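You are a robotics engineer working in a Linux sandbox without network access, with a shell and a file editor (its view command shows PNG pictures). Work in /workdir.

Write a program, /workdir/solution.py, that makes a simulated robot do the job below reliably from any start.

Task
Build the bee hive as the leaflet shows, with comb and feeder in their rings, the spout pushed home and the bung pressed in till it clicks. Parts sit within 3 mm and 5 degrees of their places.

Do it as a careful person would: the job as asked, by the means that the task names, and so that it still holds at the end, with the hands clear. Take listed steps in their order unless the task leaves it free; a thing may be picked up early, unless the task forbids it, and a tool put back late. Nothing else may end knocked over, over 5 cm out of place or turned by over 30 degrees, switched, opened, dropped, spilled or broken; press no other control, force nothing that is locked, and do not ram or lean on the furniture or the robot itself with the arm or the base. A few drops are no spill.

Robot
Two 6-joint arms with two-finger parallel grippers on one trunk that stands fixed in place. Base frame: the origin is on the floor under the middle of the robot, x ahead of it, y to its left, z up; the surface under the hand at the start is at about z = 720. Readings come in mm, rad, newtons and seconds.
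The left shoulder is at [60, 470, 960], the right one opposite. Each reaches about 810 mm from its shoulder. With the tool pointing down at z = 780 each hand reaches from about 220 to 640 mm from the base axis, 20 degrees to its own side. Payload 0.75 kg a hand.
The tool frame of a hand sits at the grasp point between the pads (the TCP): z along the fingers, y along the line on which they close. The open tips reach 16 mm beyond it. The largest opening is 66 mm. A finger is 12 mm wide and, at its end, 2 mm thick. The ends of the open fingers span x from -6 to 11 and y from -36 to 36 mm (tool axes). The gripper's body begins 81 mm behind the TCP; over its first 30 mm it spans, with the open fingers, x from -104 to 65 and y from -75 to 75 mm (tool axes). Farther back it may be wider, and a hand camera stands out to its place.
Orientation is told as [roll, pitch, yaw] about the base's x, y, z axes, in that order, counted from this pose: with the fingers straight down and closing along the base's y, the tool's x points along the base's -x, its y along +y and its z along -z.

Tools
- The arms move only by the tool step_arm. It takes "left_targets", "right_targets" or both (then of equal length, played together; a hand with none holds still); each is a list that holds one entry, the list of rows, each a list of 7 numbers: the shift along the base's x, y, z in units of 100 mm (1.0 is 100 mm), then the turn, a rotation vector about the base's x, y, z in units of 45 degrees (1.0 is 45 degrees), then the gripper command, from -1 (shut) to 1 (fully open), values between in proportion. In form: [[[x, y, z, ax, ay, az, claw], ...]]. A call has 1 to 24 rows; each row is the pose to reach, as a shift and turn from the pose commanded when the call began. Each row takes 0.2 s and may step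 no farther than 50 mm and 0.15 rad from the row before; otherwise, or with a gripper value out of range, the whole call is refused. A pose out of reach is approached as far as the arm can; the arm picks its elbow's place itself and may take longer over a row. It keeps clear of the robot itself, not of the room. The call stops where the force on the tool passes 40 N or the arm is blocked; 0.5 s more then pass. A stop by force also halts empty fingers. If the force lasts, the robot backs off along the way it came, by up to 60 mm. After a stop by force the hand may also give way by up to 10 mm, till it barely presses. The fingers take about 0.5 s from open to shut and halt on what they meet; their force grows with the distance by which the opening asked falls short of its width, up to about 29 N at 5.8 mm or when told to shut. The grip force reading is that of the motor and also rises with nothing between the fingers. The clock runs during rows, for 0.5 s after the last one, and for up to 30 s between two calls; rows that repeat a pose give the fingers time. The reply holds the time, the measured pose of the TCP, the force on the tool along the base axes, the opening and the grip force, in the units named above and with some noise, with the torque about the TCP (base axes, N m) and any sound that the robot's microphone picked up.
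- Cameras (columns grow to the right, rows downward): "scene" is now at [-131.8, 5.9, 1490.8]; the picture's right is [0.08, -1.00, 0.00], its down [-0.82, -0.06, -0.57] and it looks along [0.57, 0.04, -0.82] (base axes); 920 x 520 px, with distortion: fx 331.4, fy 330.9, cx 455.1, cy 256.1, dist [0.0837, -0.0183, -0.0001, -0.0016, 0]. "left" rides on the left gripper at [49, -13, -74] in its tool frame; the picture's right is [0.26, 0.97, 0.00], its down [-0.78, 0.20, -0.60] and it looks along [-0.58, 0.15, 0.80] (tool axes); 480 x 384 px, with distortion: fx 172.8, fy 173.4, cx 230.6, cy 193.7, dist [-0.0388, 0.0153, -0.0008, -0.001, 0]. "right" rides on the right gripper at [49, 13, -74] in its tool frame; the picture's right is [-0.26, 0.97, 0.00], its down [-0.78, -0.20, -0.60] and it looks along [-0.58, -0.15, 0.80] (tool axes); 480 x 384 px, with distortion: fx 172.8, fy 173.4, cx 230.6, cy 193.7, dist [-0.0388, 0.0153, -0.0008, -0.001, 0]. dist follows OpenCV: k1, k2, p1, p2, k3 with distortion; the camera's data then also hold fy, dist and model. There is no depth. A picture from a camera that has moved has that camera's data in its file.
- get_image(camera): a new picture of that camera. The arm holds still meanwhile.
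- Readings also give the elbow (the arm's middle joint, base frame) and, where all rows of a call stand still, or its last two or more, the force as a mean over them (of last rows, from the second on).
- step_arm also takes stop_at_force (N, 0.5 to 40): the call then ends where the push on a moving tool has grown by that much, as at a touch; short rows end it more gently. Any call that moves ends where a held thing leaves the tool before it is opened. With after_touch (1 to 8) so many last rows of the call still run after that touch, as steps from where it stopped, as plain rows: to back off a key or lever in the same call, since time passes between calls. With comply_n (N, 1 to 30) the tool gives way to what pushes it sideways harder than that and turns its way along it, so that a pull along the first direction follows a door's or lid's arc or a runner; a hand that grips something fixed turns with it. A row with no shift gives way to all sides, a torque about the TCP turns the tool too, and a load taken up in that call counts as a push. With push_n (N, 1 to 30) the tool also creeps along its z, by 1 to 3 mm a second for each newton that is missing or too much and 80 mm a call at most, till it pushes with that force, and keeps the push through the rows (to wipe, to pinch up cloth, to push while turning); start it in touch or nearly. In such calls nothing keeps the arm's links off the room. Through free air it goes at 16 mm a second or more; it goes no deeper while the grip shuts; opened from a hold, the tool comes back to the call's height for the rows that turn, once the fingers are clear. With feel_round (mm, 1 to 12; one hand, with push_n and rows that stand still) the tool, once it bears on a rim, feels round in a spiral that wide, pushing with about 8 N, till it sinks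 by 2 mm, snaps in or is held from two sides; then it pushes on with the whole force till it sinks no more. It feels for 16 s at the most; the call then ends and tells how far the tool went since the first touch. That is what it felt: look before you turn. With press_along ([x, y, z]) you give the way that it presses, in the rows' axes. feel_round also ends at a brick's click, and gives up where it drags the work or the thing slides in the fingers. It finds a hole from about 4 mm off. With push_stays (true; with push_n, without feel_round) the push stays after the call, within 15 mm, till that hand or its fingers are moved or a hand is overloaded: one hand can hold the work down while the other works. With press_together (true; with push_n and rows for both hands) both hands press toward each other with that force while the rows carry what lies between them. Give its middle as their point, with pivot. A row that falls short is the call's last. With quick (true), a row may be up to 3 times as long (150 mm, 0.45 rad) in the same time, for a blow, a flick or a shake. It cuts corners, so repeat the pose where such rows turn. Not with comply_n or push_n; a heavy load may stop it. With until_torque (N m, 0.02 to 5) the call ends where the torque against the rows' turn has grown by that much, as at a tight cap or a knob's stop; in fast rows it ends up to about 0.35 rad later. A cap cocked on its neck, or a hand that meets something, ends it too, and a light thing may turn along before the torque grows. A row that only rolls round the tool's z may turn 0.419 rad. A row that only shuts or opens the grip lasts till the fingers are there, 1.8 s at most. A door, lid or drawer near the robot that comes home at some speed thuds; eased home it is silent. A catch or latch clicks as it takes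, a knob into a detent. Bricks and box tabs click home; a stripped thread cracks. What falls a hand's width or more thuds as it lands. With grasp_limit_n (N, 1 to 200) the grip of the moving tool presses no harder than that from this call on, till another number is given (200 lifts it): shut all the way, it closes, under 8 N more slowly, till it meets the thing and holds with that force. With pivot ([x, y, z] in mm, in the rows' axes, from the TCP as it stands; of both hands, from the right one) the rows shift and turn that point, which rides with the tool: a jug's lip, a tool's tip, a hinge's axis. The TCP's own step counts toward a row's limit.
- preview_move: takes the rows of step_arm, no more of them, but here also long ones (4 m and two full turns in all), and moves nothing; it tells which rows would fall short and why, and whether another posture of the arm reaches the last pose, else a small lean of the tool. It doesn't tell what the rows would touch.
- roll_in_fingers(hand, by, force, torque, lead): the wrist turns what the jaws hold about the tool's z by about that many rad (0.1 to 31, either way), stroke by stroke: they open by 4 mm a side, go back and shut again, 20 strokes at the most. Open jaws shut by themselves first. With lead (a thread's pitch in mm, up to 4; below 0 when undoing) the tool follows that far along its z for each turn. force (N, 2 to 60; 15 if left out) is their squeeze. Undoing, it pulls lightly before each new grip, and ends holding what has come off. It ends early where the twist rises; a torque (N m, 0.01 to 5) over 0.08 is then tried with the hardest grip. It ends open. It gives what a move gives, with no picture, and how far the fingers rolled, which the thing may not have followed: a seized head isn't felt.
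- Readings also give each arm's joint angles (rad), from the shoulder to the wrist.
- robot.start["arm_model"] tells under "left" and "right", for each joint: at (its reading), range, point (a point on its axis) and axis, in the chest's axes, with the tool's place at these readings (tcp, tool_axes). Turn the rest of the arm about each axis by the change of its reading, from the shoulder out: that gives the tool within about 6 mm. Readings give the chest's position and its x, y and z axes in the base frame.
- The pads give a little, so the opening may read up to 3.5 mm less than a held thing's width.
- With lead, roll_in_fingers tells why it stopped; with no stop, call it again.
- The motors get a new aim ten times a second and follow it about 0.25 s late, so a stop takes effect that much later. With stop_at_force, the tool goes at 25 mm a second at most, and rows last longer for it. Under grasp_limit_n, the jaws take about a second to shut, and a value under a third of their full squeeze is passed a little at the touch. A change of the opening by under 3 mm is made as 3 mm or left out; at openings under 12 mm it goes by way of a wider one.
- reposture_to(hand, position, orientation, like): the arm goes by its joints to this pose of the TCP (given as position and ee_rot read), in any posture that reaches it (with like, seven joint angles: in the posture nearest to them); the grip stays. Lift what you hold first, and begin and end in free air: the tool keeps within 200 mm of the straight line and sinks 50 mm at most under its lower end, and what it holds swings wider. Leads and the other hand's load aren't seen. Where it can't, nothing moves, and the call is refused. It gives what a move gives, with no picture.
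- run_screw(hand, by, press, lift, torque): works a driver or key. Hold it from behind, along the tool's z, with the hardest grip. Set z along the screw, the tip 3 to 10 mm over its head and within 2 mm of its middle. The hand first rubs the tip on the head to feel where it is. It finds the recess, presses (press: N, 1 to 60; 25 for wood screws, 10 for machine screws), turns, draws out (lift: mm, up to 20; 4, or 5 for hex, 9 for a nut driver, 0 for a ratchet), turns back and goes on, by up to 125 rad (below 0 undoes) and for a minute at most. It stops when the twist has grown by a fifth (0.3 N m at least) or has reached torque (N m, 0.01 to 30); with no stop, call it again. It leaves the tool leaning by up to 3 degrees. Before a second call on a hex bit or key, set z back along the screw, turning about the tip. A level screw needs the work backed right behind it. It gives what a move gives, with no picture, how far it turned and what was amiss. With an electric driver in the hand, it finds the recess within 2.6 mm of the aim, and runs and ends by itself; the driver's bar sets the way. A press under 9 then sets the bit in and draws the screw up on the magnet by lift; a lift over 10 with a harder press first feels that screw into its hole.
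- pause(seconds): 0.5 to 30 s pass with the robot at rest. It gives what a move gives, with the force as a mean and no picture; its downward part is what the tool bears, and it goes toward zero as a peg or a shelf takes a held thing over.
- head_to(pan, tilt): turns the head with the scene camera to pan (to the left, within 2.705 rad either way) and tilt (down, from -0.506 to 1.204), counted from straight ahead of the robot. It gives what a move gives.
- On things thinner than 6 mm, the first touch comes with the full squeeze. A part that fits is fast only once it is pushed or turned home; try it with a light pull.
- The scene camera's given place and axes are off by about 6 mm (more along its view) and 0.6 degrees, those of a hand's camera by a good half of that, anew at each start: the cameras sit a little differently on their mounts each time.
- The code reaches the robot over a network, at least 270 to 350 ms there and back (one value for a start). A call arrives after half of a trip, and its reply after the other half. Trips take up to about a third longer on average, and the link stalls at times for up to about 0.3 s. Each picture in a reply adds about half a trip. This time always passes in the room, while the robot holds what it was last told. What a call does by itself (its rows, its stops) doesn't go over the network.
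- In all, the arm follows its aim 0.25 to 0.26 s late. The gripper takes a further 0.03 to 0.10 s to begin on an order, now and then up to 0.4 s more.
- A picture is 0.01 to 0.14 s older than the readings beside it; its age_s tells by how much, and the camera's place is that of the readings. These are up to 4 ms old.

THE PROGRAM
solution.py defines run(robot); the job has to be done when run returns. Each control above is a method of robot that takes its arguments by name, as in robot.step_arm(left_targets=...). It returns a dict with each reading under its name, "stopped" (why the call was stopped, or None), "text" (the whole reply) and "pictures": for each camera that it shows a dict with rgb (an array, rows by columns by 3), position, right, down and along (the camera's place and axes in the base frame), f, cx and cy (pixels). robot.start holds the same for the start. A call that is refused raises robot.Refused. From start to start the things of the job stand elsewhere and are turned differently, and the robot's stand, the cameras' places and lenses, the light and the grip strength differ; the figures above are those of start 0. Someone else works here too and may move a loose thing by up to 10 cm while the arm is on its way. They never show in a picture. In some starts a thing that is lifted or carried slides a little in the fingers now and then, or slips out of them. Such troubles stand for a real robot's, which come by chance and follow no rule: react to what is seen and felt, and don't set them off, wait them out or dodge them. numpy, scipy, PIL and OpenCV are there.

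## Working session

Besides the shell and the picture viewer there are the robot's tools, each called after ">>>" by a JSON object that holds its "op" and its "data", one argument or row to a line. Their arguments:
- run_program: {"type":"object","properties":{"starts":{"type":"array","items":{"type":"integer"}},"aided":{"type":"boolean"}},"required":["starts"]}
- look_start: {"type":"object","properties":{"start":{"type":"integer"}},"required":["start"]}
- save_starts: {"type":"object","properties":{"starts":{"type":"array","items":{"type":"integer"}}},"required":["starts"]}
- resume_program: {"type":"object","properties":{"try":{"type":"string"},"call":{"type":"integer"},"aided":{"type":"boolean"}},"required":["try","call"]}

Start 0 reads:
t: 0.0
left_position: [364.7, 204.6, 996.9]
left_ee_rot: [0.016, 0.016, 0.0]
left_wrist_force: [1.1, 0.6, -0.3]
left_ft_torque: [0.02, 0.01, 0.02]
left_opening: 66.0
left_gripper_force: 0.1
left_joint angles: [0.717, 0.18, 0.0, 1.55, 0.0, 1.435, 0.716]
left_elbow: [145.0, 396.1, 1244.1]
right_position: [277.6, -77.8, 1033.9]
right_ee_rot: [-0.019, 0.012, 0.005]
right_wrist_force: [0.2, -0.7, -0.2]
right_ft_torque: [0.03, -0.03, -0.02]
right_opening: 66.0
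right_gripper_force: 0.1
right_joint angles: [1.065, 0.33, 0.0, 1.211, 0.002, 1.623, 1.058]
right_elbow: [133.8, -335.8, 1224.9]
chest position: [0.0, -0.0, 960.0]
chest axes: [[1.0, 0.0, 0.0], [0.0, 1.0, 0.0], [0.0, 0.0, 1.0]]
head pan, tilt: [0.079, 0.96]
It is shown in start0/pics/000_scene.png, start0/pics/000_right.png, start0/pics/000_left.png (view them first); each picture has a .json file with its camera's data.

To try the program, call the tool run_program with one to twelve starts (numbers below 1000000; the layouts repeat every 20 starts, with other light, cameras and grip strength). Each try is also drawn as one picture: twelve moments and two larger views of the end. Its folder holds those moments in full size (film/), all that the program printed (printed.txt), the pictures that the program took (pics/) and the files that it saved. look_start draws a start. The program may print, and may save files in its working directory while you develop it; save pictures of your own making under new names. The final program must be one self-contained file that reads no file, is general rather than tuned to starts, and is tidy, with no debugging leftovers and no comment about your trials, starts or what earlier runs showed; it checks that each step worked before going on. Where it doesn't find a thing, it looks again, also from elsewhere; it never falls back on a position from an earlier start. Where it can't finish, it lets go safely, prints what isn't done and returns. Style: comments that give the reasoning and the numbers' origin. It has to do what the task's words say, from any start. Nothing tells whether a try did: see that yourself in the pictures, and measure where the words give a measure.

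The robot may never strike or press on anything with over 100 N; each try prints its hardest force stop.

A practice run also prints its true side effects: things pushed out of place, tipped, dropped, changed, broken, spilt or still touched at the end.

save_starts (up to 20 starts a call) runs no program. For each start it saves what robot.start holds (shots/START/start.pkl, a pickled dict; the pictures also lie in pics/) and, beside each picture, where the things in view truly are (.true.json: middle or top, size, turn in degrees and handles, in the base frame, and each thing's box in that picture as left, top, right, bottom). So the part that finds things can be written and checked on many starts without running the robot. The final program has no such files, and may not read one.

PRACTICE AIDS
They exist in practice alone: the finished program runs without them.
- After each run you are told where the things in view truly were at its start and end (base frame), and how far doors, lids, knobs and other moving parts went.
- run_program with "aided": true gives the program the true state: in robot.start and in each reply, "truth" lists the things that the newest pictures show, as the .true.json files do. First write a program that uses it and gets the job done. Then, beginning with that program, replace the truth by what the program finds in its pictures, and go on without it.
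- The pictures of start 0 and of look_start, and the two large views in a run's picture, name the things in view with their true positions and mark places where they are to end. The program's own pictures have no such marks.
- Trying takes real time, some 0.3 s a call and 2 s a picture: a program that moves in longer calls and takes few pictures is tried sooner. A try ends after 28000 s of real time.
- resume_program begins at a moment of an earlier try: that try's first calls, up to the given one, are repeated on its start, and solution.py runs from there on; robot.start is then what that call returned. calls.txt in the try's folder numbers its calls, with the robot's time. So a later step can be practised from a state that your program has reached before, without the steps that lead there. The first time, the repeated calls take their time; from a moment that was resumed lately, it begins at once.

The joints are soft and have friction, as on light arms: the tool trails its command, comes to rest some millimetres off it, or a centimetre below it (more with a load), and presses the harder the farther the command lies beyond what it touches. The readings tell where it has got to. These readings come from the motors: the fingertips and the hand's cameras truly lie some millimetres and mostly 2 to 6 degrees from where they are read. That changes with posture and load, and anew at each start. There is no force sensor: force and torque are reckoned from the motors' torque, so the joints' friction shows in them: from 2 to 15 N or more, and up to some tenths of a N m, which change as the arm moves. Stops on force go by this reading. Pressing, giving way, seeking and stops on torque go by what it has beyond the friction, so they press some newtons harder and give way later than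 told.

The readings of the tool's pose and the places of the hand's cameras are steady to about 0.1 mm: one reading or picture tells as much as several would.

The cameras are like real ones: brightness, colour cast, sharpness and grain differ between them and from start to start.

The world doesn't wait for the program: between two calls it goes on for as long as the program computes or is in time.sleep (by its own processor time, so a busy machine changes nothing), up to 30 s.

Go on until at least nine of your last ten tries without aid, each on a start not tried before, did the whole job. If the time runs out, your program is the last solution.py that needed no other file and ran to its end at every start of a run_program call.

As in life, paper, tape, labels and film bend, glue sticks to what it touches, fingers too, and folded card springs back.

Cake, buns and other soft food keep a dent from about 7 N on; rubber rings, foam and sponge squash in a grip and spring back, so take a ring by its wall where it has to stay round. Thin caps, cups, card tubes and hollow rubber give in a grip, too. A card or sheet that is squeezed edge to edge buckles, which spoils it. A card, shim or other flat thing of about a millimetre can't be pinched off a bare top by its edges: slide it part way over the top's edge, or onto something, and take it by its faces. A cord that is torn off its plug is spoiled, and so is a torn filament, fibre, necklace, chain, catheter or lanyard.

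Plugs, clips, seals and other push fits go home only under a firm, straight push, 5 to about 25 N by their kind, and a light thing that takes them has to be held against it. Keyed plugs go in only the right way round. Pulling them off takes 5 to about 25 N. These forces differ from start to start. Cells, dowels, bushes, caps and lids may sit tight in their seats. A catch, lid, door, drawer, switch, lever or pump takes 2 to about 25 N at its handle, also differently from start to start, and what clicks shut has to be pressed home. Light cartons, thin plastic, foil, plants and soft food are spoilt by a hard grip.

```bash
cd /workdir; ls -laR . | head -50; cat start0/pics/*.json; nproc; free -g; python3 -c "import cv2, scipy, numpy; print(cv2.__version__, scipy.__version__, numpy.__version__)"; pip list 2>/dev/null
```

```text
.:
total 16
drwxr-xr-x  4 agent agent 4096 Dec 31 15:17 .
drwxr-xr-x 22 root  root  4096 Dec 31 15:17 ..
drwxr-xr-x  2 agent agent 4096 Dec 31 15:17 pics
drwxr-xr-x  3 agent agent 4096 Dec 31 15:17 start0

./pics:
total 8
drwxr-xr-x 2 agent agent 4096 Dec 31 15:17 .
drwxr-xr-x 4 agent agent 4096 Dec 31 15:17 ..

./start0:
total 12
drwxr-xr-x 3 agent agent 4096 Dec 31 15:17 .
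drwxr-xr-x 4 agent agent 4096 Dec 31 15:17 ..
drwxr-xr-x 2 agent agent 4096 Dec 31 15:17 pics

./start0/pics:
total 1124
drwxr-xr-x 2 agent agent   4096 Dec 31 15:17 .
drwxr-xr-x 3 agent agent   4096 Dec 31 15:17 ..
-rw-r--r-- 1 agent agent    273 Jan  1  1970 000_left.json
-rw-r--r-- 1 agent agent 261860 Jan  1  1970 000_left.png
-rw-r--r-- 1 agent agent    276 Jan  1  1970 000_right.json
-rw-r--r-- 1 agent agent 276023 Jan  1  1970 000_right.png
-rw-r--r-- 1 agent agent    274 Jan  1  1970 000_scene.json
-rw-r--r-- 1 agent agent 588670 Jan  1  1970 000_scene.png
{"position": [317.6, 191.4, 1072.5], "right": [-0.2543, 0.967, 0.0186], "down": [0.7859, 0.1954, 0.5866], "along": [0.5635, 0.1639, -0.8097], "f": 172.8, "cx": 230.6, "cy": 193.7, "fy": 173.4, "dist": [-0.0388, 0.0153, -0.0008, -0.001, 0], "model": "radial", "age_s": 0.11}{"position": [228.8, -64.1, 1108.2], "right": [0.2507, 0.9678, -0.0225], "down": [0.7838, -0.1893, 0.5914], "along": [0.5681, -0.1659, -0.806], "f": 172.8, "cx": 230.6, "cy": 193.7, "fy": 173.4, "dist": [-0.0388, 0.0153, -0.0008, -0.001, 0], "model": "radial", "age_s": 0.106}{"position": [-131.8, 5.9, 1490.8], "right": [0.0778, -0.997, 0.0], "down": [-0.8171, -0.0638, -0.5729], "along": [0.5712, 0.0446, -0.8196], "f": 331.4, "cx": 455.1, "cy": 256.1, "fy": 330.9, "dist": [0.0837, -0.0183, -0.0001, -0.0016, 0], "model": "radial", "age_s": 0.127}2
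               total        used        free      shared  buff/cache   available
Mem:               3           0           3           0           0           3
Swap:              0           0           0
4.12.0 1.16.1 2.3.5
```

View /workdir/start0/pics/000_scene.png

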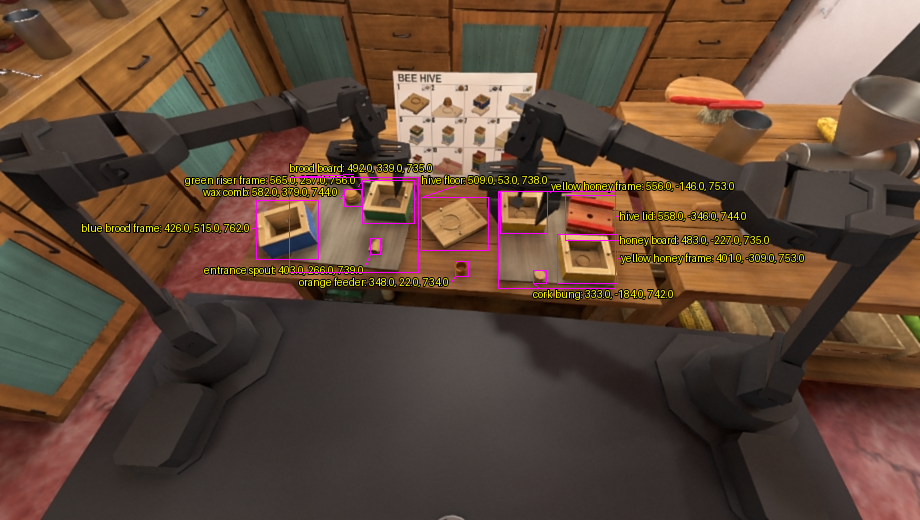

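View /workdir/start0/pics/000_left.png

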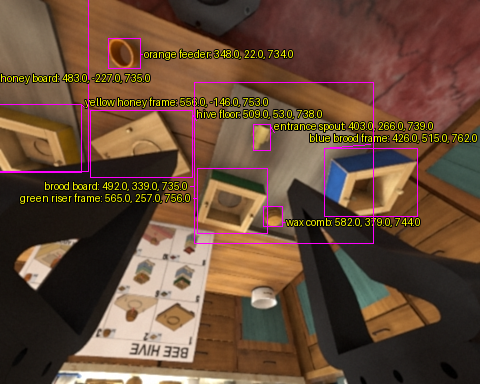

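View /workdir/start0/pics/000_right.png

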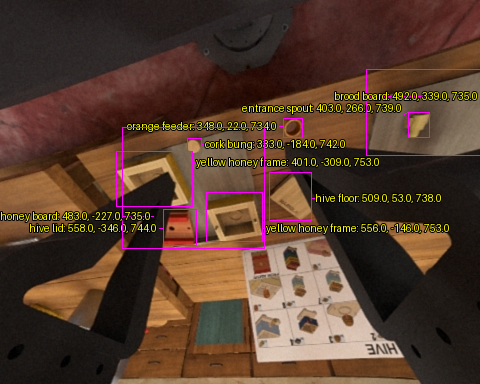

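>>> {"op": "save_starts", "data": {
  "starts": [0,1,2,3,4,5,6,7,8,9,10,11,12,13,14,15,16,17,18,19]
}}

```text
shots/0: start.pkl, pics/000_scene.true.json, pics/000_right.true.json, pics/000_left.true.json
shots/1: start.pkl, pics/000_scene.true.json, pics/000_right.true.json, pics/000_left.true.json
shots/2: start.pkl, pics/000_scene.true.json, pics/000_right.true.json, pics/000_left.true.json
shots/3: start.pkl, pics/000_scene.true.json, pics/000_right.true.json, pics/000_left.true.json
shots/4: start.pkl, pics/000_scene.true.json, pics/000_right.true.json, pics/000_left.true.json
shots/5: start.pkl, pics/000_scene.true.json, pics/000_right.true.json, pics/000_left.true.json
shots/6: start.pkl, pics/000_scene.true.json, pics/000_right.true.json, pics/000_left.true.json
shots/7: start.pkl, pics/000_scene.true.json, pics/000_right.true.json, pics/000_left.true.json
shots/8: start.pkl, pics/000_scene.true.json, pics/000_right.true.json, pics/000_left.true.json
shots/9: start.pkl, pics/000_scene.true.json, pics/000_right.true.json, pics/000_left.true.json
shots/10: start.pkl, pics/000_scene.true.json, pics/000_right.true.json, pics/000_left.true.json
shots/11: start.pkl, pics/000_scene.true.json, pics/000_right.true.json, pics/000_left.true.json
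shots/12: start.pkl, pics/000_scene.true.json, pics/000_right.true.json, pics/000_left.true.json
shots/13: start.pkl, pics/000_scene.true.json, pics/000_right.true.json, pics/000_left.true.json
shots/14: start.pkl, pics/000_scene.true.json, pics/000_right.true.json, pics/000_left.true.json
shots/15: start.pkl, pics/000_scene.true.json, pics/000_right.true.json, pics/000_left.true.json
shots/16: start.pkl, pics/000_scene.true.json, pics/000_right.true.json, pics/000_left.true.json
shots/17: start.pkl, pics/000_scene.true.json, pics/000_right.true.json, pics/000_left.true.json
shots/18: start.pkl, pics/000_scene.true.json, pics/000_right.true.json, pics/000_left.true.json
shots/19: start.pkl, pics/000_scene.true.json, pics/000_right.true.json, pics/000_left.true.json
```

>>> {"op": "look_start", "data": {
  "start": 1
}}

```text
t: 0.0
left_position: [277.4, 82.4, 1066.9]
left_ee_rot: [0.019, 0.012, -0.001]
left_wrist_force: [0.0, -0.7, -0.6]
left_ft_torque: [-0.03, 0.0, -0.02]
left_opening: 66.1
left_gripper_force: 0.0
left_joint angles: [1.059, 0.325, 0.0, 1.108, 0.002, 1.733, 1.056]
left_elbow: [133.9, 336.9, 1225.1]
right_position: [403.2, -226.2, 961.9]
right_ee_rot: [-0.009, 0.018, 0.007]
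right_wrist_force: [0.4, 0.6, 0.4]
right_ft_torque: [0.02, 0.0, 0.05]
right_opening: 66.1
right_gripper_force: 0.0
right_joint angles: [0.616, 0.258, 0.0, 1.559, 0.003, 1.344, 0.609]
right_elbow: [169.2, -391.9, 1235.2]
chest position: [0.0, 0.0, 960.0]
chest axes: [[1.0, 0.0, 0.0], [0.0, 1.0, 0.0], [0.0, 0.0, 1.0]]
head pan, tilt: [-0.136, 0.85]
pictures: runs/002_start1/pics/000_scene.png, runs/002_start1/pics/000_right.png, runs/002_start1/pics/000_left.png
```

```bash
cd /workdir; ls shots/0 shots/0/pics; cat shots/0/pics/000_scene.true.json; python3 -c "
import pickle
d=pickle.load(open('shots/0/start.pkl','rb'))
for k,v in d.items():
    if k=='pictures':
        for c,p in v.items():
            print(c,{a:(b if a!='rgb' else b.shape) for a,b in p.items()})
    else: print(k,':',v)
"
```

```text
shots/0:
pics
start.pkl

shots/0/pics:
000_left.json
000_left.png
000_left.true.json
000_right.json
000_right.png
000_right.true.json
000_scene.json
000_scene.png
000_scene.true.json
{"time_s": 0.0, "things": [{"name": "hive floor", "centre": [509.0, 53.0, 738.0], "size": [125.0, 155.0, 37.0], "yaw": 38.0, "tilt": 0, "foot_top_z": [720.0, 757.0], "box": [421, 197, 488, 250]}, {"name": "wax comb", "centre": [582.0, 379.0, 744.0], "size": [50.0, 50.0, 32.0], "yaw": 74.0, "tilt": 0, "foot_top_z": [728.0, 760.0], "box": [344, 189, 361, 206]}, {"name": "blue brood frame", "centre": [426.0, 515.0, 762.0], "size": [125.0, 125.0, 71.0], "yaw": 117.0, "tilt": 4, "foot_top_z": [720.0, 804.0], "box": [256, 200, 318, 259]}, {"name": "entrance spout", "centre": [403.0, 266.0, 739.0], "size": [22.0, 22.0, 44.0], "yaw": -92.0, "tilt": 90, "foot_top_z": [728.0, 750.0], "box": [370, 238, 380, 254]}, {"name": "green riser frame", "centre": [565.0, 257.0, 756.0], "size": [125.0, 125.0, 56.0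], "yaw": -92.0, "tilt": 0, "foot_top_z": [728.0, 784.0], "box": [362, 180, 414, 223]}, {"name": "yellow honey frame", "centre": [556.0, -146.0, 753.0], "size": [125.0, 125.0, 51.0], "yaw": -89.0, "tilt": 0, "foot_top_z": [728.0, 779.0], "box": [500, 191, 547, 233]}, {"name": "yellow honey frame", "centre": [401.0, -309.0, 753.0], "size": [125.0, 125.0, 51.0], "yaw": -89.0, "tilt": 0, "foot_top_z": [728.0, 779.0], "box": [557, 234, 617, 283]}, {"name": "orange feeder", "centre": [348.0, 22.0, 734.0], "size": [35.0, 35.0, 28.0], "yaw": -127.0, "tilt": 0, "foot_top_z": [720.0, 748.0], "box": [455, 261, 468, 276]}, {"name": "hive lid", "centre": [558.0, -346.0, 744.0], "size": [125.0, 125.0, 32.0], "yaw": -101.0, "tilt": 0, "foot_top_z": [728.0, 760.0], "box": [565, 195, 615, 240]}, {"name": "cork bung", "centre": [333.0, -184.0, 742.0], "size": [28.0, 28.0, 28.0], "yaw": -111.0, "tilt": 0, "foot_top_z": [728.0, 756.0], "box": [533, 270, 546, 283]}, {"name": "brood board", "centre": [492.0, 339.0, 735.0], "size": [300.0, 310.0, 30.0], "yaw": -92.0, "tilt": 0, "foot_top_z": [720.0, 750.0], "box": [289, 177, 418, 272]}, {"name": "honey board", "centre": [483.0, -227.0, 735.0], "size": [300.0, 310.0, 30.0], "yaw": -89.0, "tilt": 0, "foot_top_z": [720.0, 750.0], "box": [498, 191, 615, 288]}]}stopped : None
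text : t: 0.0
left_position: [364.7, 204.6, 996.9]
left_ee_rot: [0.016, 0.016, 0.0]
left_wrist_force: [1.1, 0.6, -0.3]
left_ft_torque: [0.02, 0.01, 0.02]
left_opening: 66.0
left_gripper_force: 0.1
left_joint angles: [0.717, 0.18, 0.0, 1.55, 0.0, 1.435, 0.716]
left_elbow: [145.0, 396.1, 1244.1]
right_position: [277.6, -77.8, 1033.9]
right_ee_rot: [-0.019, 0.012, 0.005]
right_wrist_force: [0.2, -0.7, -0.2]
right_ft_torque: [0.03, -0.03, -0.02]
right_opening: 66.0
right_gripper_force: 0.1
right_joint angles: [1.065, 0.33, 0.0, 1.211, 0.002, 1.623, 1.058]
right_elbow: [133.8, -335.8, 1224.9]
chest position: [0.0, -0.0, 960.0]
chest axes: [[1.0, 0.0, 0.0], [0.0, 1.0, 0.0], [0.0, 0.0, 1.0]]
head pan, tilt: [0.079, 0.96]
t : 0.0
left_position : [364.7, 204.6, 996.9]
left_ee_rot : [0.016, 0.016, 0.0]
left_wrist_force : [1.1, 0.6, -0.3]
left_ft_torque : [0.02, 0.01, 0.02]
left_opening : 66.0
left_gripper_force : 0.1
left_joint angles : [0.717, 0.18, 0.0, 1.55, 0.0, 1.435, 0.716]
left_elbow : [145.0, 396.1, 1244.1]
right_position : [277.6, -77.8, 1033.9]
right_ee_rot : [-0.019, 0.012, 0.005]
right_wrist_force : [0.2, -0.7, -0.2]
right_ft_torque : [0.03, -0.03, -0.02]
right_opening : 66.0
right_gripper_force : 0.1
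right_joint angles : [1.065, 0.33, 0.0, 1.211, 0.002, 1.623, 1.058]
right_elbow : [133.8, -335.8, 1224.9]
chest position : [0.0, -0.0, 960.0]
chest axes : [[1.0, 0.0, 0.0], [0.0, 1.0, 0.0], [0.0, 0.0, 1.0]]
head pan, tilt : [0.079, 0.96]
scene {'position': array([-131.8,    5.9, 1490.8]), 'right': array([ 0.0778, -0.997 ,  0.    ]), 'down': array([-0.8171, -0.0638, -0.5729]), 'along': array([ 0.5712,  0.0446, -0.8196]), 'f': 331.4, 'cx': 455.1, 'cy': 256.1, 'fy': 330.9, 'dist': array([ 0.0837, -0.0183, -0.0001, -0.0016,  0.    ]), 'model': 'radial', 'age_s': 0.127, 'rgb': (520, 920, 3)}
right {'position': array([ 228.8,  -64.1, 1108.2]), 'right': array([ 0.2507,  0.9678, -0.0225]), 'down': array([ 0.7838, -0.1893,  0.5914]), 'along': array([ 0.5681, -0.1659, -0.806 ]), 'f': 172.8, 'cx': 230.6, 'cy': 193.7, 'fy': 173.4, 'dist': array([-0.0388,  0.0153, -0.0008, -0.001 ,  0.    ]), 'model': 'radial', 'age_s': 0.106, 'rgb': (384, 480, 3)}
left {'position': array([ 317.6,  191.4, 1072.5]), 'right': array([-0.2543,  0.967 ,  0.0186]), 'down': array([0.7859, 0.1954, 0.5866]), 'along': array([ 0.5635,  0.1639, -0.8097]), 'f': 172.8, 'cx': 230.6, 'cy': 193.7, 'fy': 173.4, 'dist': array([-0.0388,  0.0153, -0.0008, -0.001 ,  0.    ]), 'model': 'radial', 'age_s': 0.11, 'rgb': (384, 480, 3)}
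arm_model : {'left': {'at': [0.71698, 0.18064, 0.0, 1.5502, -0.00052, 1.43396, 0.71524], 'range': [[-3.05433, 3.05433], [-1.81514, 1.22173], [0.0, 0.0], [0.03491, 3.10669], [-3.05433, 3.05433], [-1.8326, 2.19911], [-3.05433, 3.05433]], 'point': [[60.0, 470.0, -48.0], [60.0, 470.0, 0.0], [60.0, 470.0, 0.0], [144.8, 396.1, 284.4], [293.6, 266.3, 252.6], [368.0, 201.5, 236.6], [366.2, 203.1, 131.9]], 'axis': [[0.0, 0.0, -1.0], [0.6571, 0.7538, 0.0], [0.0, 0.0, 0.0], [0.6571, 0.7538, 0.0], [-0.7441, 0.6487, 0.1593], [0.6572, 0.7537, 0.0004], [0.0172, -0.0156, 0.9997]], 'slides': [False, False, False, False, False, False, False], 'tcp': [364.7, 204.6, 36.9], 'tool_axes': [[-0.9999, 0.0008, 0.0164], [0.0011, 0.9999, 0.0156], [-0.0164, 0.0156, -0.9997]]}, 'right': {'at': [1.06395, 0.32917, 0.0, 1.21196, 0.00122, 1.62351, 1.05715], 'range': [[-3.05433, 3.05433], [-1.81514, 1.22173], [0.0, 0.0], [0.03491, 3.10669], [-3.05433, 3.05433], [-1.8326, 2.19911], [-3.05433, 3.05433]], 'point': [[60.0, -470.0, -48.1], [60.0, -470.0, 0.0], [60.0, -470.0, 0.0], [134.4, -335.9, 264.6], [231.5, -161.2, 270.6], [280.0, -73.8, 273.5], [278.7, -75.8, 168.8]], 'axis': [[0.0, 0.0, 1.0], [-0.8743, 0.4854, 0.0], [0.0, 0.0, 0.0], [-0.8743, 0.4854, 0.0], [0.4852, 0.8739, 0.0297], [-0.8743, 0.4854, 0.0012], [-0.0122, -0.0195, -0.9997]], 'slides': [False, False, False, False, False, False, False], 'tcp': [277.6, -77.7, 73.8], 'tool_axes': [[-0.9999, -0.0059, 0.0115], [-0.0061, 0.9998, -0.0194], [-0.0114, -0.0195, -0.9997]]}}
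```

View /workdir/runs/002_start1/pics/000_scene.png

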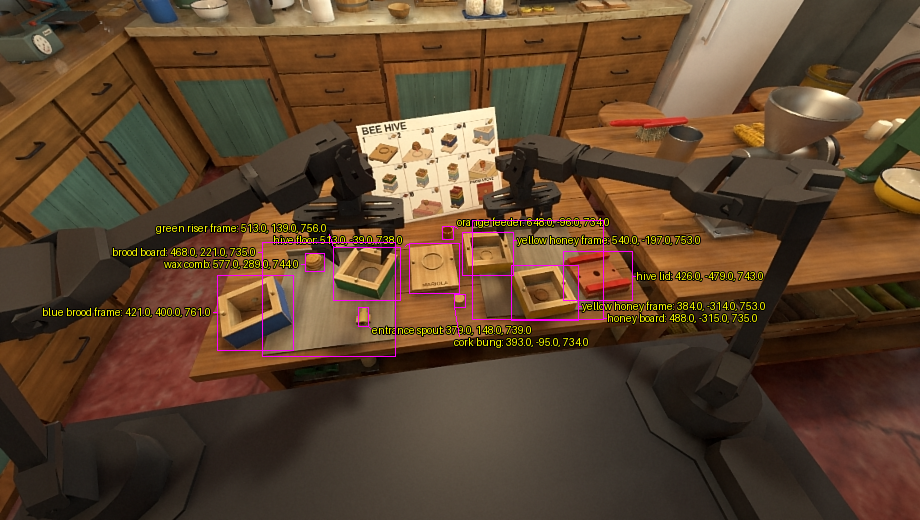

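```bash
cd /workdir; python3 -c "
import json
for s in range(20):
    T={}
    d=json.load(open(f'shots/{s}/pics/000_scene.true.json'))
    print('START',s)
    for t in d['things']:
        print('  %-20s'%t['name'],t['centre'],t['size'],t['yaw'],t['tilt'],t['foot_top_z'], {k:v for k,v in t.items() if k not in ('name','centre','size','yaw','tilt','foot_top_z','box')} or '')
" | head -150
mkdir -p dev; cat > dev/mont.py <<'E'
import pickle,cv2,numpy as np,sys
ims=[]
for s in range(20):
    d=pickle.load(open(f'shots/{s}/start.pkl','rb'))
    im=d['pictures']['scene']['rgb'][:,:,::-1].copy()
    cv2.putText(im,str(s),(10,30),0,1,(0,255,255),2)
    ims.append(im)
for k in range(0,20,4):
    cv2.imwrite(f'dev/m{k}.png',np.vstack([np.hstack(ims[k:k+2]),np.hstack(ims[k+2:k+4])]))
E
python3 dev/mont.py
```

```text
START 0
  hive floor           [509.0, 53.0, 738.0] [125.0, 155.0, 37.0] 38.0 0 [720.0, 757.0] 
  wax comb             [582.0, 379.0, 744.0] [50.0, 50.0, 32.0] 74.0 0 [728.0, 760.0] 
  blue brood frame     [426.0, 515.0, 762.0] [125.0, 125.0, 71.0] 117.0 4 [720.0, 804.0] 
  entrance spout       [403.0, 266.0, 739.0] [22.0, 22.0, 44.0] -92.0 90 [728.0, 750.0] 
  green riser frame    [565.0, 257.0, 756.0] [125.0, 125.0, 56.0] -92.0 0 [728.0, 784.0] 
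  yellow honey frame   [556.0, -146.0, 753.0] [125.0, 125.0, 51.0] -89.0 0 [728.0, 779.0] 
  yellow honey frame   [401.0, -309.0, 753.0] [125.0, 125.0, 51.0] -89.0 0 [728.0, 779.0] 
  orange feeder        [348.0, 22.0, 734.0] [35.0, 35.0, 28.0] -127.0 0 [720.0, 748.0] 
  hive lid             [558.0, -346.0, 744.0] [125.0, 125.0, 32.0] -101.0 0 [728.0, 760.0] 
  cork bung            [333.0, -184.0, 742.0] [28.0, 28.0, 28.0] -111.0 0 [728.0, 756.0] 
  brood board          [492.0, 339.0, 735.0] [300.0, 310.0, 30.0] -92.0 0 [720.0, 750.0] 
  honey board          [483.0, -227.0, 735.0] [300.0, 310.0, 30.0] -89.0 0 [720.0, 750.0] 
START 1
  hive floor           [513.0, -39.0, 738.0] [125.0, 155.0, 37.0] -90.0 0 [720.0, 757.0] 
  wax comb             [577.0, 289.0, 744.0] [50.0, 50.0, 32.0] 177.0 0 [728.0, 760.0] 
  blue brood frame     [421.0, 400.0, 761.0] [125.0, 125.0, 71.0] 111.0 4 [720.0, 803.0] 
  entrance spout       [379.0, 148.0, 739.0] [22.0, 22.0, 44.0] -91.0 90 [728.0, 750.0] 
  green riser frame    [513.0, 139.0, 756.0] [125.0, 125.0, 56.0] 154.0 0 [728.0, 784.0] 
  yellow honey frame   [540.0, -197.0, 753.0] [125.0, 125.0, 51.0] 88.0 0 [728.0, 779.0] 
  yellow honey frame   [384.0, -314.0, 753.0] [125.0, 125.0, 51.0] 95.0 0 [728.0, 779.0] 
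  orange feeder        [648.0, -96.0, 734.0] [35.0, 35.0, 28.0] 117.0 0 [720.0, 748.0] 
  hive lid             [426.0, -479.0, 743.0] [125.0, 125.0, 32.0] -82.0 5 [720.0, 765.0] 
  cork bung            [393.0, -95.0, 734.0] [28.0, 28.0, 28.0] -122.0 0 [720.0, 748.0] 
  honey board          [488.0, -315.0, 735.0] [300.0, 310.0, 30.0] -92.0 0 [720.0, 750.0] 
  brood board          [468.0, 221.0, 735.0] [300.0, 310.0, 30.0] -91.0 0 [720.0, 750.0] 
START 2
  hive floor           [477.0, -47.0, 738.0] [125.0, 155.0, 37.0] -110.0 0 [720.0, 757.0] 
  wax comb             [585.0, 308.0, 744.0] [50.0, 50.0, 32.0] 74.0 0 [728.0, 760.0] 
  blue brood frame     [397.0, 325.0, 763.0] [125.0, 125.0, 71.0] 44.0 0 [728.0, 799.0] 
  entrance spout       [402.0, 201.0, 739.0] [22.0, 22.0, 44.0] -97.0 90 [728.0, 750.0] 
  green riser frame    [562.0, 177.0, 756.0] [125.0, 125.0, 56.0] -97.0 0 [728.0, 784.0] 
  yellow honey frame   [553.0, -234.0, 753.0] [125.0, 125.0, 51.0] -85.0 0 [728.0, 779.0] 
  yellow honey frame   [386.0, -499.0, 752.0] [125.0, 125.0, 51.0] 6.0 6 [720.0, 783.0] 
  orange feeder        [612.0, -112.0, 734.0] [35.0, 35.0, 28.0] -74.0 0 [720.0, 748.0] 
  hive lid             [566.0, -393.0, 744.0] [125.0, 125.0, 32.0] -85.0 0 [728.0, 760.0] 
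  cork bung            [393.0, -237.0, 742.0] [28.0, 28.0, 28.0] -70.0 0 [728.0, 756.0] 
  honey board          [485.0, -320.0, 735.0] [300.0, 310.0, 30.0] -85.0 0 [720.0, 750.0] 
  brood board          [497.0, 265.0, 735.0] [300.0, 310.0, 30.0] -97.0 0 [720.0, 750.0] Traceback (most recent call last):
  File "<string>", line 8, in <module>
    print('  %-20s'%t['name'],t['centre'],t['size'],t['yaw'],t['tilt'],t['foot_top_z'], {k:v for k,v in t.items() if k not in ('name','centre','size','yaw','tilt','foot_top_z','box')} or '')
                                          ~^^^^^^^^
KeyError: 'size'
```

View /workdir/dev/m0.png

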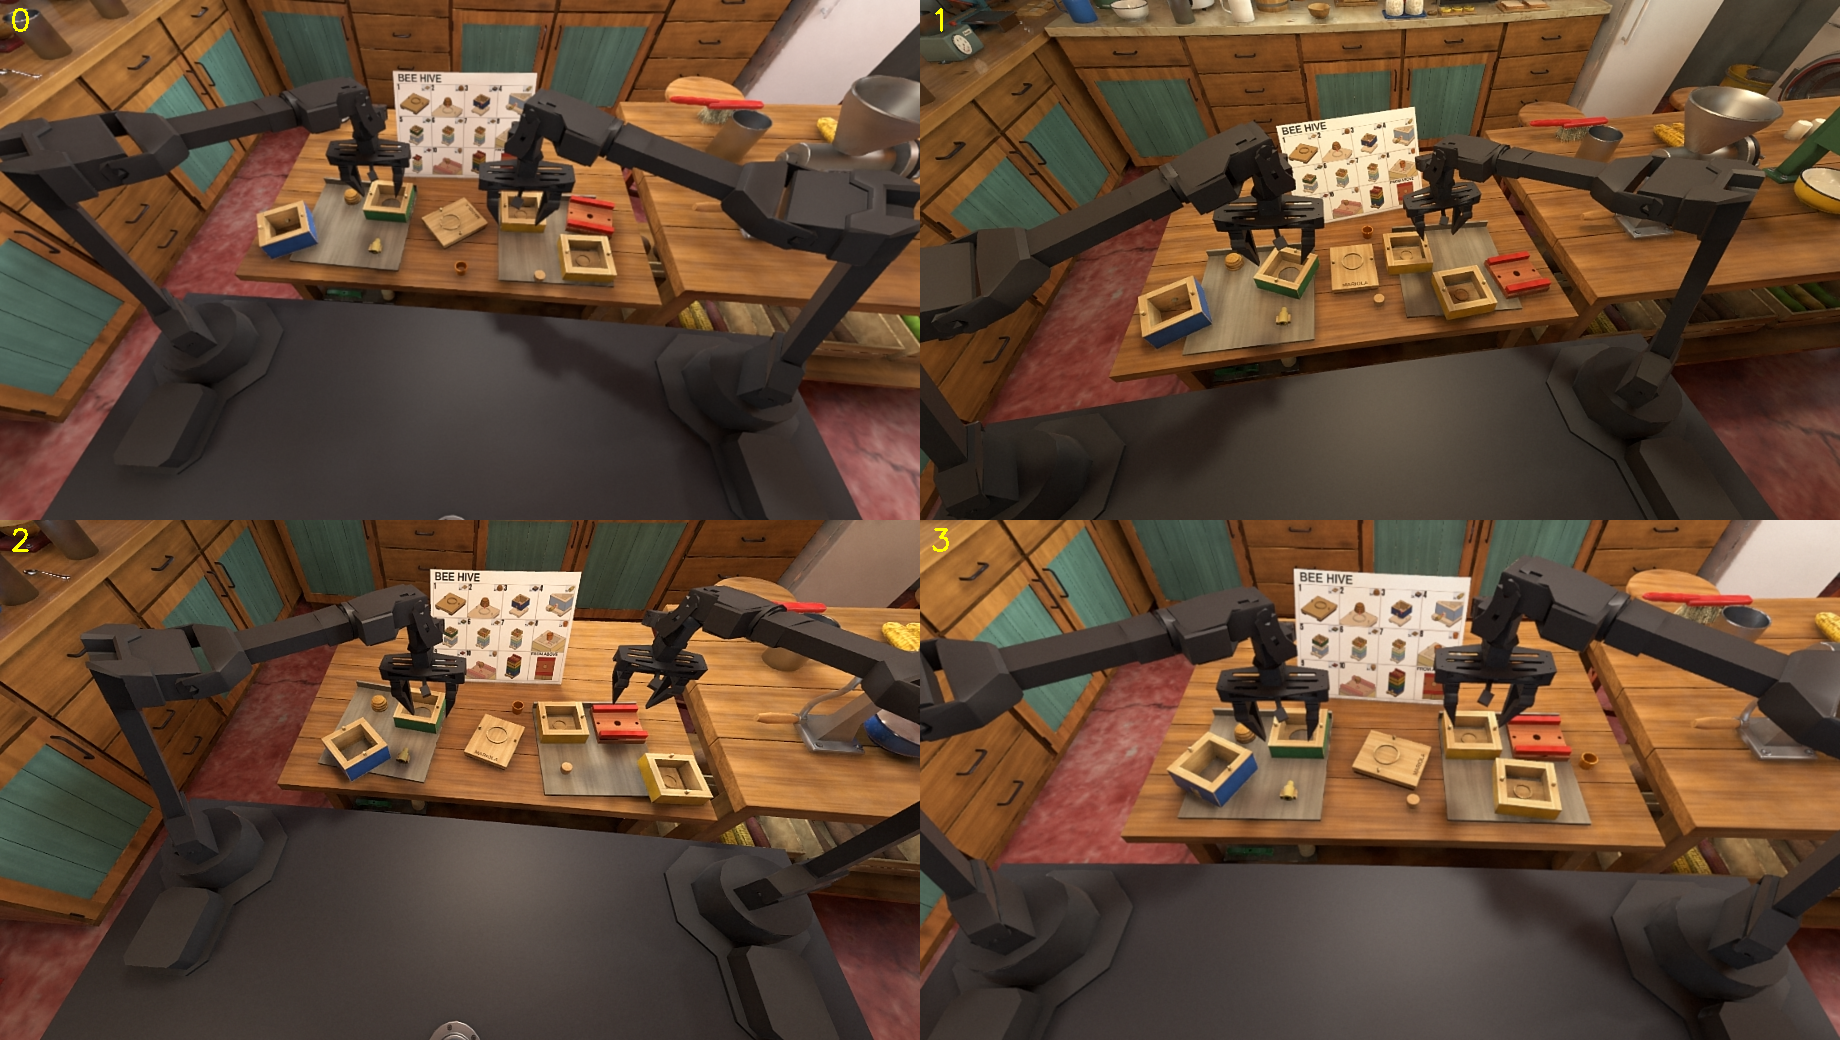

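```bash
cd /workdir; python3 -c "
import json
import collections
R=collections.defaultdict(list)
for s in range(20):
    T={}
    d=json.load(open(f'shots/{s}/pics/000_scene.true.json'))
    for t in d['things']:
        if 'size' not in t: 
            if s<4: print(s,t)
            continue
        R[t['name']].append((s,[int(v) for v in t['centre']],int(t['yaw']),t['tilt'],tuple(t['size'])))
for n,L in R.items():
    print(n,set(l[4] for l in L))
    print('   '+' | '.join('%d: %d,%d,%d y%d%s'%(l[0],*l[1],l[2],(' t%d'%l[3]) if l[3] else '') for l in L))
"
```

```text
2 {'name': 'corn mill crank', 'centre': [510.0, -729.0, 905.0], 'handles': [[510.0, -696.0, 850.0]], 'moves': 'turns', 'axis': [0.0, -1.0, 0.0], 'pivot': [510.0, -764.0, 1000.0], 'now': -0.0, 'shut_open': [0.0, 360.0], 'box': [753, 156, 862, 205]}
hive floor {(125.0, 155.0, 37.0)}
   0: 509,53,738 y38 | 1: 513,-39,738 y-90 | 2: 477,-47,738 y-110 | 3: 496,-38,738 y-20 | 4: 413,-52,738 y79 | 5: 498,43,738 y75 | 6: 534,-64,738 y-77 | 7: 507,-41,738 y29 | 8: 511,-92,738 y154 | 9: 552,-4,738 y-58 | 10: 489,-2,738 y86 | 11: 549,-8,738 y87 | 12: 553,-52,738 y-80 | 13: 413,-176,738 y90 | 14: 511,12,738 y142 | 15: 487,-39,738 y60 | 16: 542,76,738 y-97 | 17: 507,-79,738 y89 | 18: 420,-157,738 y106 | 19: 541,11,738 y91
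wax comb {(50.0, 50.0, 32.0)}
   0: 582,379,744 y74 | 1: 577,289,744 y177 | 2: 585,308,744 y74 | 3: 564,322,744 y-179 | 4: 573,292,744 y-175 | 5: 595,417,744 y-156 | 6: 597,294,744 y86 | 7: 603,289,744 y19 | 8: 570,260,744 y-120 | 9: 596,346,744 y-91 | 10: 579,328,744 y156 | 11: 592,303,744 y57 | 12: 628,258,744 y99 | 13: 523,247,744 y-92 | 14: 615,411,744 y-91 | 15: 596,345,744 y102 | 16: 585,377,744 y110 | 17: 578,233,744 y-5 | 18: 541,239,744 y83 | 19: 597,307,744 y-166
blue brood frame {(125.0, 125.0, 71.0)}
   0: 426,515,762 y117 t4 | 1: 421,400,761 y111 t4 | 2: 397,325,763 y44 | 3: 440,357,763 y-118 | 4: 395,329,763 y23 | 5: 400,468,762 y-135 t5 | 6: 360,377,762 y7 t4 | 7: 395,275,763 y-60 | 8: 396,310,763 y171 | 9: 425,335,763 y-69 | 10: 411,319,763 y11 | 11: 536,427,761 y-85 t5 | 12: 412,363,762 y93 t6 | 13: 341,245,763 y-70 | 14: 491,430,763 y74 | 15: 377,354,763 y82 | 16: 462,426,763 y6 | 17: 472,339,763 y2 | 18: 408,266,763 y56 | 19: 427,382,763 y-18
entrance spout {(22.0, 22.0, 44.0)}
   0: 403,266,739 y-92 t90 | 1: 379,148,739 y-91 t90 | 2: 402,201,739 y-97 t90 | 3: 399,191,739 y-90 t90 | 4: 357,177,739 y-95 t90 | 5: 401,228,739 y-87 t90 | 6: 410,174,739 y-89 t90 | 7: 414,150,739 y-87 t90 | 8: 390,149,739 y-99 t90 | 9: 433,192,739 y-91 t90 | 10: 400,193,739 y-90 t90 | 11: 422,162,739 y-85 t90 | 12: 425,120,739 y-91 t90 | 13: 364,49,739 y-88 t90 | 14: 450,258,739 y-91 t90 | 15: 413,171,739 y-95 t90 | 16: 382,264,739 y-95 t90 | 17: 387,139,739 y-97 t90 | 18: 341,70,739 y-99 t90 | 19: 399,187,739 y-93 t90
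green riser frame {(125.0, 125.0, 56.0)}
   0: 565,257,756 y-92 | 1: 513,139,756 y154 | 2: 562,177,756 y-97 | 3: 561,186,756 y-90 | 4: 477,137,756 y-94 | 5: 538,264,756 y149 | 6: 572,172,756 y-89 | 7: 576,154,756 y-87 | 8: 553,141,756 y161 | 9: 595,186,756 y-91 | 10: 523,153,756 y-180 | 11: 584,171,756 y-85 | 12: 587,113,756 y-91 | 13: 526,50,756 y-88 | 14: 605,221,756 y85 | 15: 534,182,756 y-71 | 16: 497,267,756 y84 | 17: 494,92,756 y-103 | 18: 475,32,756 y-1 | 19: 560,174,756 y-93
yellow honey frame {(125.0, 125.0, 51.0)}
   0: 556,-146,753 y-89 | 0: 401,-309,753 y-89 | 1: 540,-197,753 y88 | 1: 384,-314,753 y95 | 2: 553,-234,753 y-85 | 2: 386,-499,752 y6 t6 | 3: 566,-228,753 y-90 | 3: 410,-327,753 y-96 | 4: 514,-255,753 y-173 | 4: 356,-454,753 y-90 | 5: 527,-134,753 y161 | 5: 375,-378,753 y118 t5 | 6: 559,-261,753 y-94 | 6: 389,-394,753 y80 | 7: 570,-235,753 y-90 | 7: 412,-395,753 y-90 | 8: 571,-332,753 y-88 | 8: 420,-498,753 y-88 | 9: 582,-223,753 y-93 | 9: 381,-393,753 y-159 | 10: 565,-234,753 y-88 | 10: 379,-440,753 y86 | 11: 506,-248,753 y179 | 11: 413,-403,753 y-88 | 12: 402,-293,753 y161 | 12: 398,-559,753 y87 t7 | 13: 494,-349,753 y-84 | 13: 351,-580,753 y119 | 14: 492,-217,753 y-36 | 14: 431,-408,753 y-139 | 15: 569,-243,753 y-91 | 15: 370,-353,753 y-20 | 16: 563,-100,753 y157 | 16: 390,-316,753 y-94 | 17: 566,-299,753 y-90 | 17: 386,-448,753 y-38 | 18: 507,-369,753 y-91 | 18: 347,-592,753 y-164 | 19: 570,-235,753 y-90 | 19: 382,-481,752 y135 t4
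orange feeder {(35.0, 35.0, 28.0)}
   0: 348,22,734 y-127 | 1: 648,-96,734 y117 | 2: 612,-112,734 y-74 | 3: 499,-491,734 y-118 | 4: 370,-172,734 y-176 | 5: 352,-78,742 y75 | 6: 346,-280,742 y-75 | 7: 345,-194,742 y92 | 8: 678,-165,734 y82 | 9: 347,-87,734 y172 | 10: 326,-67,734 y-73 | 11: 417,-86,734 y120 | 12: 366,-121,734 y28 | 13: 389,-382,742 y-119 | 14: 373,30,734 y90 | 15: 368,-225,742 y84 | 16: 415,-164,742 y168 | 17: 646,-158,734 y102 | 18: 296,-337,742 y-108 | 19: 423,-94,734 y43
hive lid {(125.0, 125.0, 32.0)}
   0: 558,-346,744 y-101 | 1: 426,-479,743 y-82 t5 | 2: 566,-393,744 y-85 | 3: 565,-388,744 y-90 | 4: 514,-455,744 y-90 | 5: 563,-319,744 y75 | 6: 549,-421,744 y-94 | 7: 570,-395,744 y-90 | 8: 586,-553,744 y3 | 9: 563,-395,744 y84 | 10: 570,-394,744 y-88 | 11: 572,-489,742 y-10 t5 | 12: 563,-482,744 y-90 | 13: 511,-508,744 y-84 | 14: 625,-425,743 y11 t6 | 15: 566,-403,744 y-91 | 16: 589,-348,742 y-168 t5 | 17: 567,-459,744 y-90 | 18: 504,-529,744 y-91 | 19: 569,-420,744 y-179
cork bung {(28.0, 28.0, 28.0)}
   0: 333,-184,742 y-111 | 1: 393,-95,734 y-122 | 2: 393,-237,742 y-70 | 3: 375,-82,734 y140 | 4: 279,-101,734 y81 | 5: 342,-177,742 y103 | 6: 386,-98,734 y-8 | 7: 310,-392,734 y-150 | 8: 329,-109,734 y-179 | 9: 491,-156,742 y168 | 10: 382,-187,742 y116 | 11: 636,-129,734 y94 | 12: 565,-191,734 y-162 | 13: 297,-143,734 y76 | 14: 374,86,734 y54 | 15: 343,-134,734 y-167 | 16: 306,-128,734 y-55 | 17: 447,-191,734 y49 | 18: 581,-207,734 y-175 | 19: 588,-97,734 y143
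brood board {(300.0, 310.0, 30.0)}
   0: 492,339,735 y-92 | 1: 468,221,735 y-91 | 2: 497,265,735 y-97 | 3: 486,266,735 y-90 | 4: 451,244,735 y-95 | 5: 484,308,735 y-87 | 6: 496,251,735 y-89 | 7: 497,230,735 y-87 | 8: 488,211,735 y-99 | 9: 521,267,735 y-91 | 10: 487,269,735 y-90 | 11: 502,244,735 y-85 | 12: 513,194,735 y-91 | 13: 449,127,735 y-88 | 14: 538,332,735 y-91 | 15: 505,239,735 y-95 | 16: 475,331,735 y-95 | 17: 482,204,735 y-97 | 18: 439,130,735 y-99 | 19: 490,258,735 y-93
honey board {(300.0, 310.0, 30.0)}
   0: 483,-227,735 y-89 | 1: 488,-315,735 y-92 | 2: 485,-320,735 y-85 | 3: 491,-307,735 y-90 | 4: 440,-374,735 y-90 | 5: 493,-222,735 y-90 | 6: 479,-336,735 y-94 | 7: 495,-315,735 y-90 | 8: 499,-415,735 y-88 | 9: 502,-299,735 y-93 | 10: 492,-316,735 y-88 | 11: 494,-320,735 y-88 | 12: 487,-403,735 y-90 | 13: 428,-436,735 y-84 | 14: 545,-265,735 y-90 | 15: 493,-322,735 y-91 | 16: 505,-175,735 y-92 | 17: 492,-379,735 y-90 | 18: 430,-447,735 y-91 | 19: 495,-315,735 y-90
```

```bash
cd /workdir; cat > dev/probe_lib.py <<'E'
import numpy as np, cv2, pickle
from scipy.spatial.transform import Rotation as Rot
R0 = np.diag([-1.,1.,-1.])
def R_of(rpy): return Rot.from_euler('xyz', rpy).as_matrix() @ R0
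def rpy_of(R): return Rot.from_matrix(R @ R0.T).as_euler('xyz')
def Rz(a): return Rot.from_euler('z', a, degrees=True).as_matrix()
def Ry(a): return Rot.from_euler('y', a, degrees=True).as_matrix()
def Rx(a): return Rot.from_euler('x', a, degrees=True).as_matrix()
class Bot:
    def __init__(s, robot):
        s.r = robot; s.last = robot.start; s.log=[]
        s.p = {h: np.array(robot.start[h+'_position'], float) for h in ('left','right')}
        s.R = {h: R_of(robot.start[h+'_ee_rot']) for h in ('left','right')}
        s.g = {h: 1.0 for h in ('left','right')}
    def move(s, h, p=None, R=None, g=None, step=45., ang=0.14, hold=0, **kw):
        p = s.p[h] if p is None else np.array(p, float); R = s.R[h] if R is None else R
        g = s.g[h] if g is None else g
        dp = p - s.p[h]; dr = Rot.from_matrix(R @ s.R[h].T).as_rotvec()
        n = max(1, int(np.ceil(max(np.linalg.norm(dp)/step, np.linalg.norm(dr)/ang))))
        done = 0
        while done < n:
            k = min(n-done, 24-hold)
            rows = [list(dp*(i+1)/n/100) + list(dr*(i+1)/n/(np.pi/4)) + [g] for i in range(k)]
            done += k
            if done == n: rows += [rows[-1]]*hold
            rep = s.r.step_arm(**{h+'_targets': [[[float(v) for v in r] for r in rows]]}, **kw)
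            s.last = rep
            if rep['stopped']:
                print('STOP', rep['stopped'])
                s.p[h] = np.array(rep[h+'_position'], float); s.R[h] = R_of(rep[h+'_ee_rot']); s.g[h]=g
                return rep
        s.p[h], s.R[h], s.g[h] = p, R, g
        return rep
    def snap(s, cam, tag=''):
        rep = s.r.get_image(camera=cam)
        s.log.append((tag, cam, {k:v for k,v in rep.items()}))
        return rep
    def save(s, name='log.pkl'):
        pickle.dump(s.log, open(name,'wb'))
E
cat dev/probe_lib.py > solution.py; cat >> solution.py <<'E'
def run(robot):
    b = Bot(robot)
    rep = b.move('right', [300,-450,1050], R0)
    print(rep['text']); print(rep.keys())
    b.move('left', [300,450,1050], R0)
    rep = robot.head_to(pan=0.0, tilt=0.75)
    print(rep['text'])
    rep = b.snap('scene'); print(rep['text'])
    R = Ry(-55) @ R0
    print(robot.preview_move(left_targets=[[[3,-4,0,0,-1.2,0,1]]])['text'])
    for z, x in ((1010,700),(930,675),(850,650)):
        for y in ((150,50,-50) if z!=930 else (-50,50,150)):
            rep = b.move('left', [x,y,z], R)
            print(x,y,z,rep['left_position'], rep['left_ee_rot'], rep['left_wrist_force'])
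            b.snap('left')
    b.move('left', [500,100,1000], R0)
    b.save()
E
```

```text
(no output)
```

>>> {"op": "run_program", "data": {
  "starts": [0],
  "aided": true
}}

```text
start 0: the program ran to its end; ended at 29 s after 24 calls; force stops 0; side effects: none; picture: runs/003_start0/film.png
truly, at the start (base frame, mm): hive floor middle [509.0, 53.0, 738.0], turned 38.0 degrees; wax comb middle [582.0, 379.0, 744.0], turned 74.0 degrees; blue brood frame middle [426.0, 515.0, 762.0], turned 117.0 degrees; entrance spout middle [403.0, 266.0, 739.0], turned -92.0 degrees; green riser frame middle [565.0, 257.0, 756.0], turned -92.0 degrees; yellow honey frame middle [556.0, -146.0, 753.0], turned -89.0 degrees; yellow honey frame middle [401.0, -309.0, 753.0], turned -89.0 degrees; orange feeder middle [348.0, 22.0, 734.0], turned -127.0 degrees; hive lid middle [558.0, -346.0, 744.0], turned -101.0 degrees; cork bung middle [333.0, -184.0, 742.0], turned -111.0 degrees; brood board middle [492.0, 339.0, 735.0], turned -92.0 degrees; honey board middle [483.0, -227.0, 735.0], turned -89.0 degrees
truly, at the end (base frame, mm): hive floor middle [509.0, 53.0, 738.0], turned 38.0 degrees; wax comb middle [582.0, 379.0, 744.0], turned 74.0 degrees; blue brood frame middle [426.0, 515.0, 762.0], turned 117.0 degrees; entrance spout middle [403.0, 266.0, 739.0], turned -92.0 degrees; green riser frame middle [565.0, 257.0, 756.0], turned -92.0 degrees; yellow honey frame middle [556.0, -146.0, 753.0], turned -89.0 degrees; yellow honey frame middle [401.0, -309.0, 753.0], turned -89.0 degrees; orange feeder middle [348.0, 22.0, 734.0], turned -127.0 degrees; hive lid middle [558.0, -346.0, 744.0], turned -101.0 degrees; cork bung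 middle [333.0, -184.0, 742.0], turned -111.0 degrees; brood board middle [492.0, 339.0, 735.0], turned -92.0 degrees; corn mill crank middle [510.0, -629.0, 905.0], turned to -0.0 degrees (shut 0.0, open 360.0); bee hive leaflet middle [815.0, 49.0, 853.0], turned -87.0 degrees; honey board middle [483.0, -227.0, 735.0], turned -89.0 degrees
truly, parts that move: corn mill crank turns from 0 (shut) to 360 (open) degrees: -0 at the start, -0 to -0 on the way, -0 at the end
66.0
left_gripper_force: 0.0
left_joint angles: [0.717, 0.18, 0.0, 1.552, 0.0, 1.433, 0.716]
left_elbow: [145.0, 396.1, 1244.1]
right_position: [301.8, -449.3, 1055.6]
right_ee_rot: [0.014, 0.004, 0.002]
right_wrist_force: [2.3, 0.5, 0.9]
right_ft_torque: [-0.01, -0.05, -0.02]
right_opening: 66.0
right_gripper_force: 0.1
right_joint angles: [0.073, -0.382, 0.0, 1.97, 0.014, 1.557, 0.072]
right_elbow: [4.0, -474.0, 1261.0]
right joints allow a turn about the tool's z of: [2.967, -2.967]
chest position: [0.0, -0.0, 960.0]
chest axes: [[1.0, 0.0, 0.0], [0.0, 1.0, 0.0], [0.0, 0.0, 1.0]]
head pan, tilt: [0.079, 0.96]
dict_keys(['stopped', 'text', 't', 'left_position', 'left_ee_rot', 'left_wrist_force', 'left_ft_torque', 'left_opening', 'left_gripper_force', 'left_joint angles', 'left_elbow', 'right_position', 'right_ee_rot', 'right_wrist_force', 'right_ft_torque', 'right_opening', 'right_gripper_force', 'right_joint angles', 'right_elbow', "right joints allow a turn about the tool's z of", 'chest position', 'chest axes', 'head pan, tilt', 'truth', 'pictures'])
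t: 6.1
left_position: [301.5, 448.2, 1055.1]
left_ee_rot: [-0.014, -0.002, 0.0]
left_wrist_force: [2.8, -0.9, 1.9]
left_ft_torque: [0.02, -0.05, 0.0]
left_opening: 66.0
left_gripper_force: 0.1
left_joint angles: [0.079, -0.387, 0.0, 1.977, 0.014, 1.55, 0.079]
left_elbow: [2.0, 474.9, 1259.9]
right_position: [301.2, -449.5, 1055.2]
right_ee_rot: [0.016, 0.005, 0.004]
right_wrist_force: [2.3, 0.5, 1.1]
right_ft_torque: [-0.02, -0.01, -0.04]
right_opening: 66.0
right_gripper_force: 0.0
right_joint angles: [0.073, -0.384, 0.0, 1.972, 0.016, 1.559, 0.068]
right_elbow: [3.0, -474.0, 1260.9]
chest position: [0.0, -0.0, 960.0]
chest axes: [[1.0, 0.0, 0.0], [0.0, 1.0, 0.0], [0.0, 0.0, 1.0]]
head pan, tilt: [0.0, 0.752]
taken
every row is in reach
700 150 1010 [700.7, 153.0, 1001.5] [-0.004, -0.944, -0.004] [-7.7, 4.5, -0.7]
700 50 1010 [701.0, 131.3, 1004.3] [-0.005, -0.958, -0.007] [-0.5, 1.1, 0.3]
700 -50 1010 [700.4, 132.0, 998.3] [0.009, -0.946, -0.016] [-2.2, 1.5, 0.4]
675 -50 930 [672.4, 133.8, 901.6] [0.033, -0.923, -0.033] [7.0, -4.5, -1.4]
675 50 930 [672.7, 229.9, 911.2] [0.016, -0.935, -0.021] [5.3, -2.2, -1.4]
675 150 930 [673.9, 329.6, 913.8] [-0.006, -0.936, -0.002] [4.1, -2.8, -2.2]
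650 150 850 [649.4, 331.5, 850.8] [-0.028, -0.96, 0.019] [0.6, -1.0, 1.5]
650 50 850 [643.7, 231.9, 843.6] [0.0, -0.95, -0.018] [-4.7, 2.1, 0.9]
650 -50 850 [645.5, 133.6, 842.8] [0.009, -0.949, -0.021] [-3.8, 2.4, 1.3]
```

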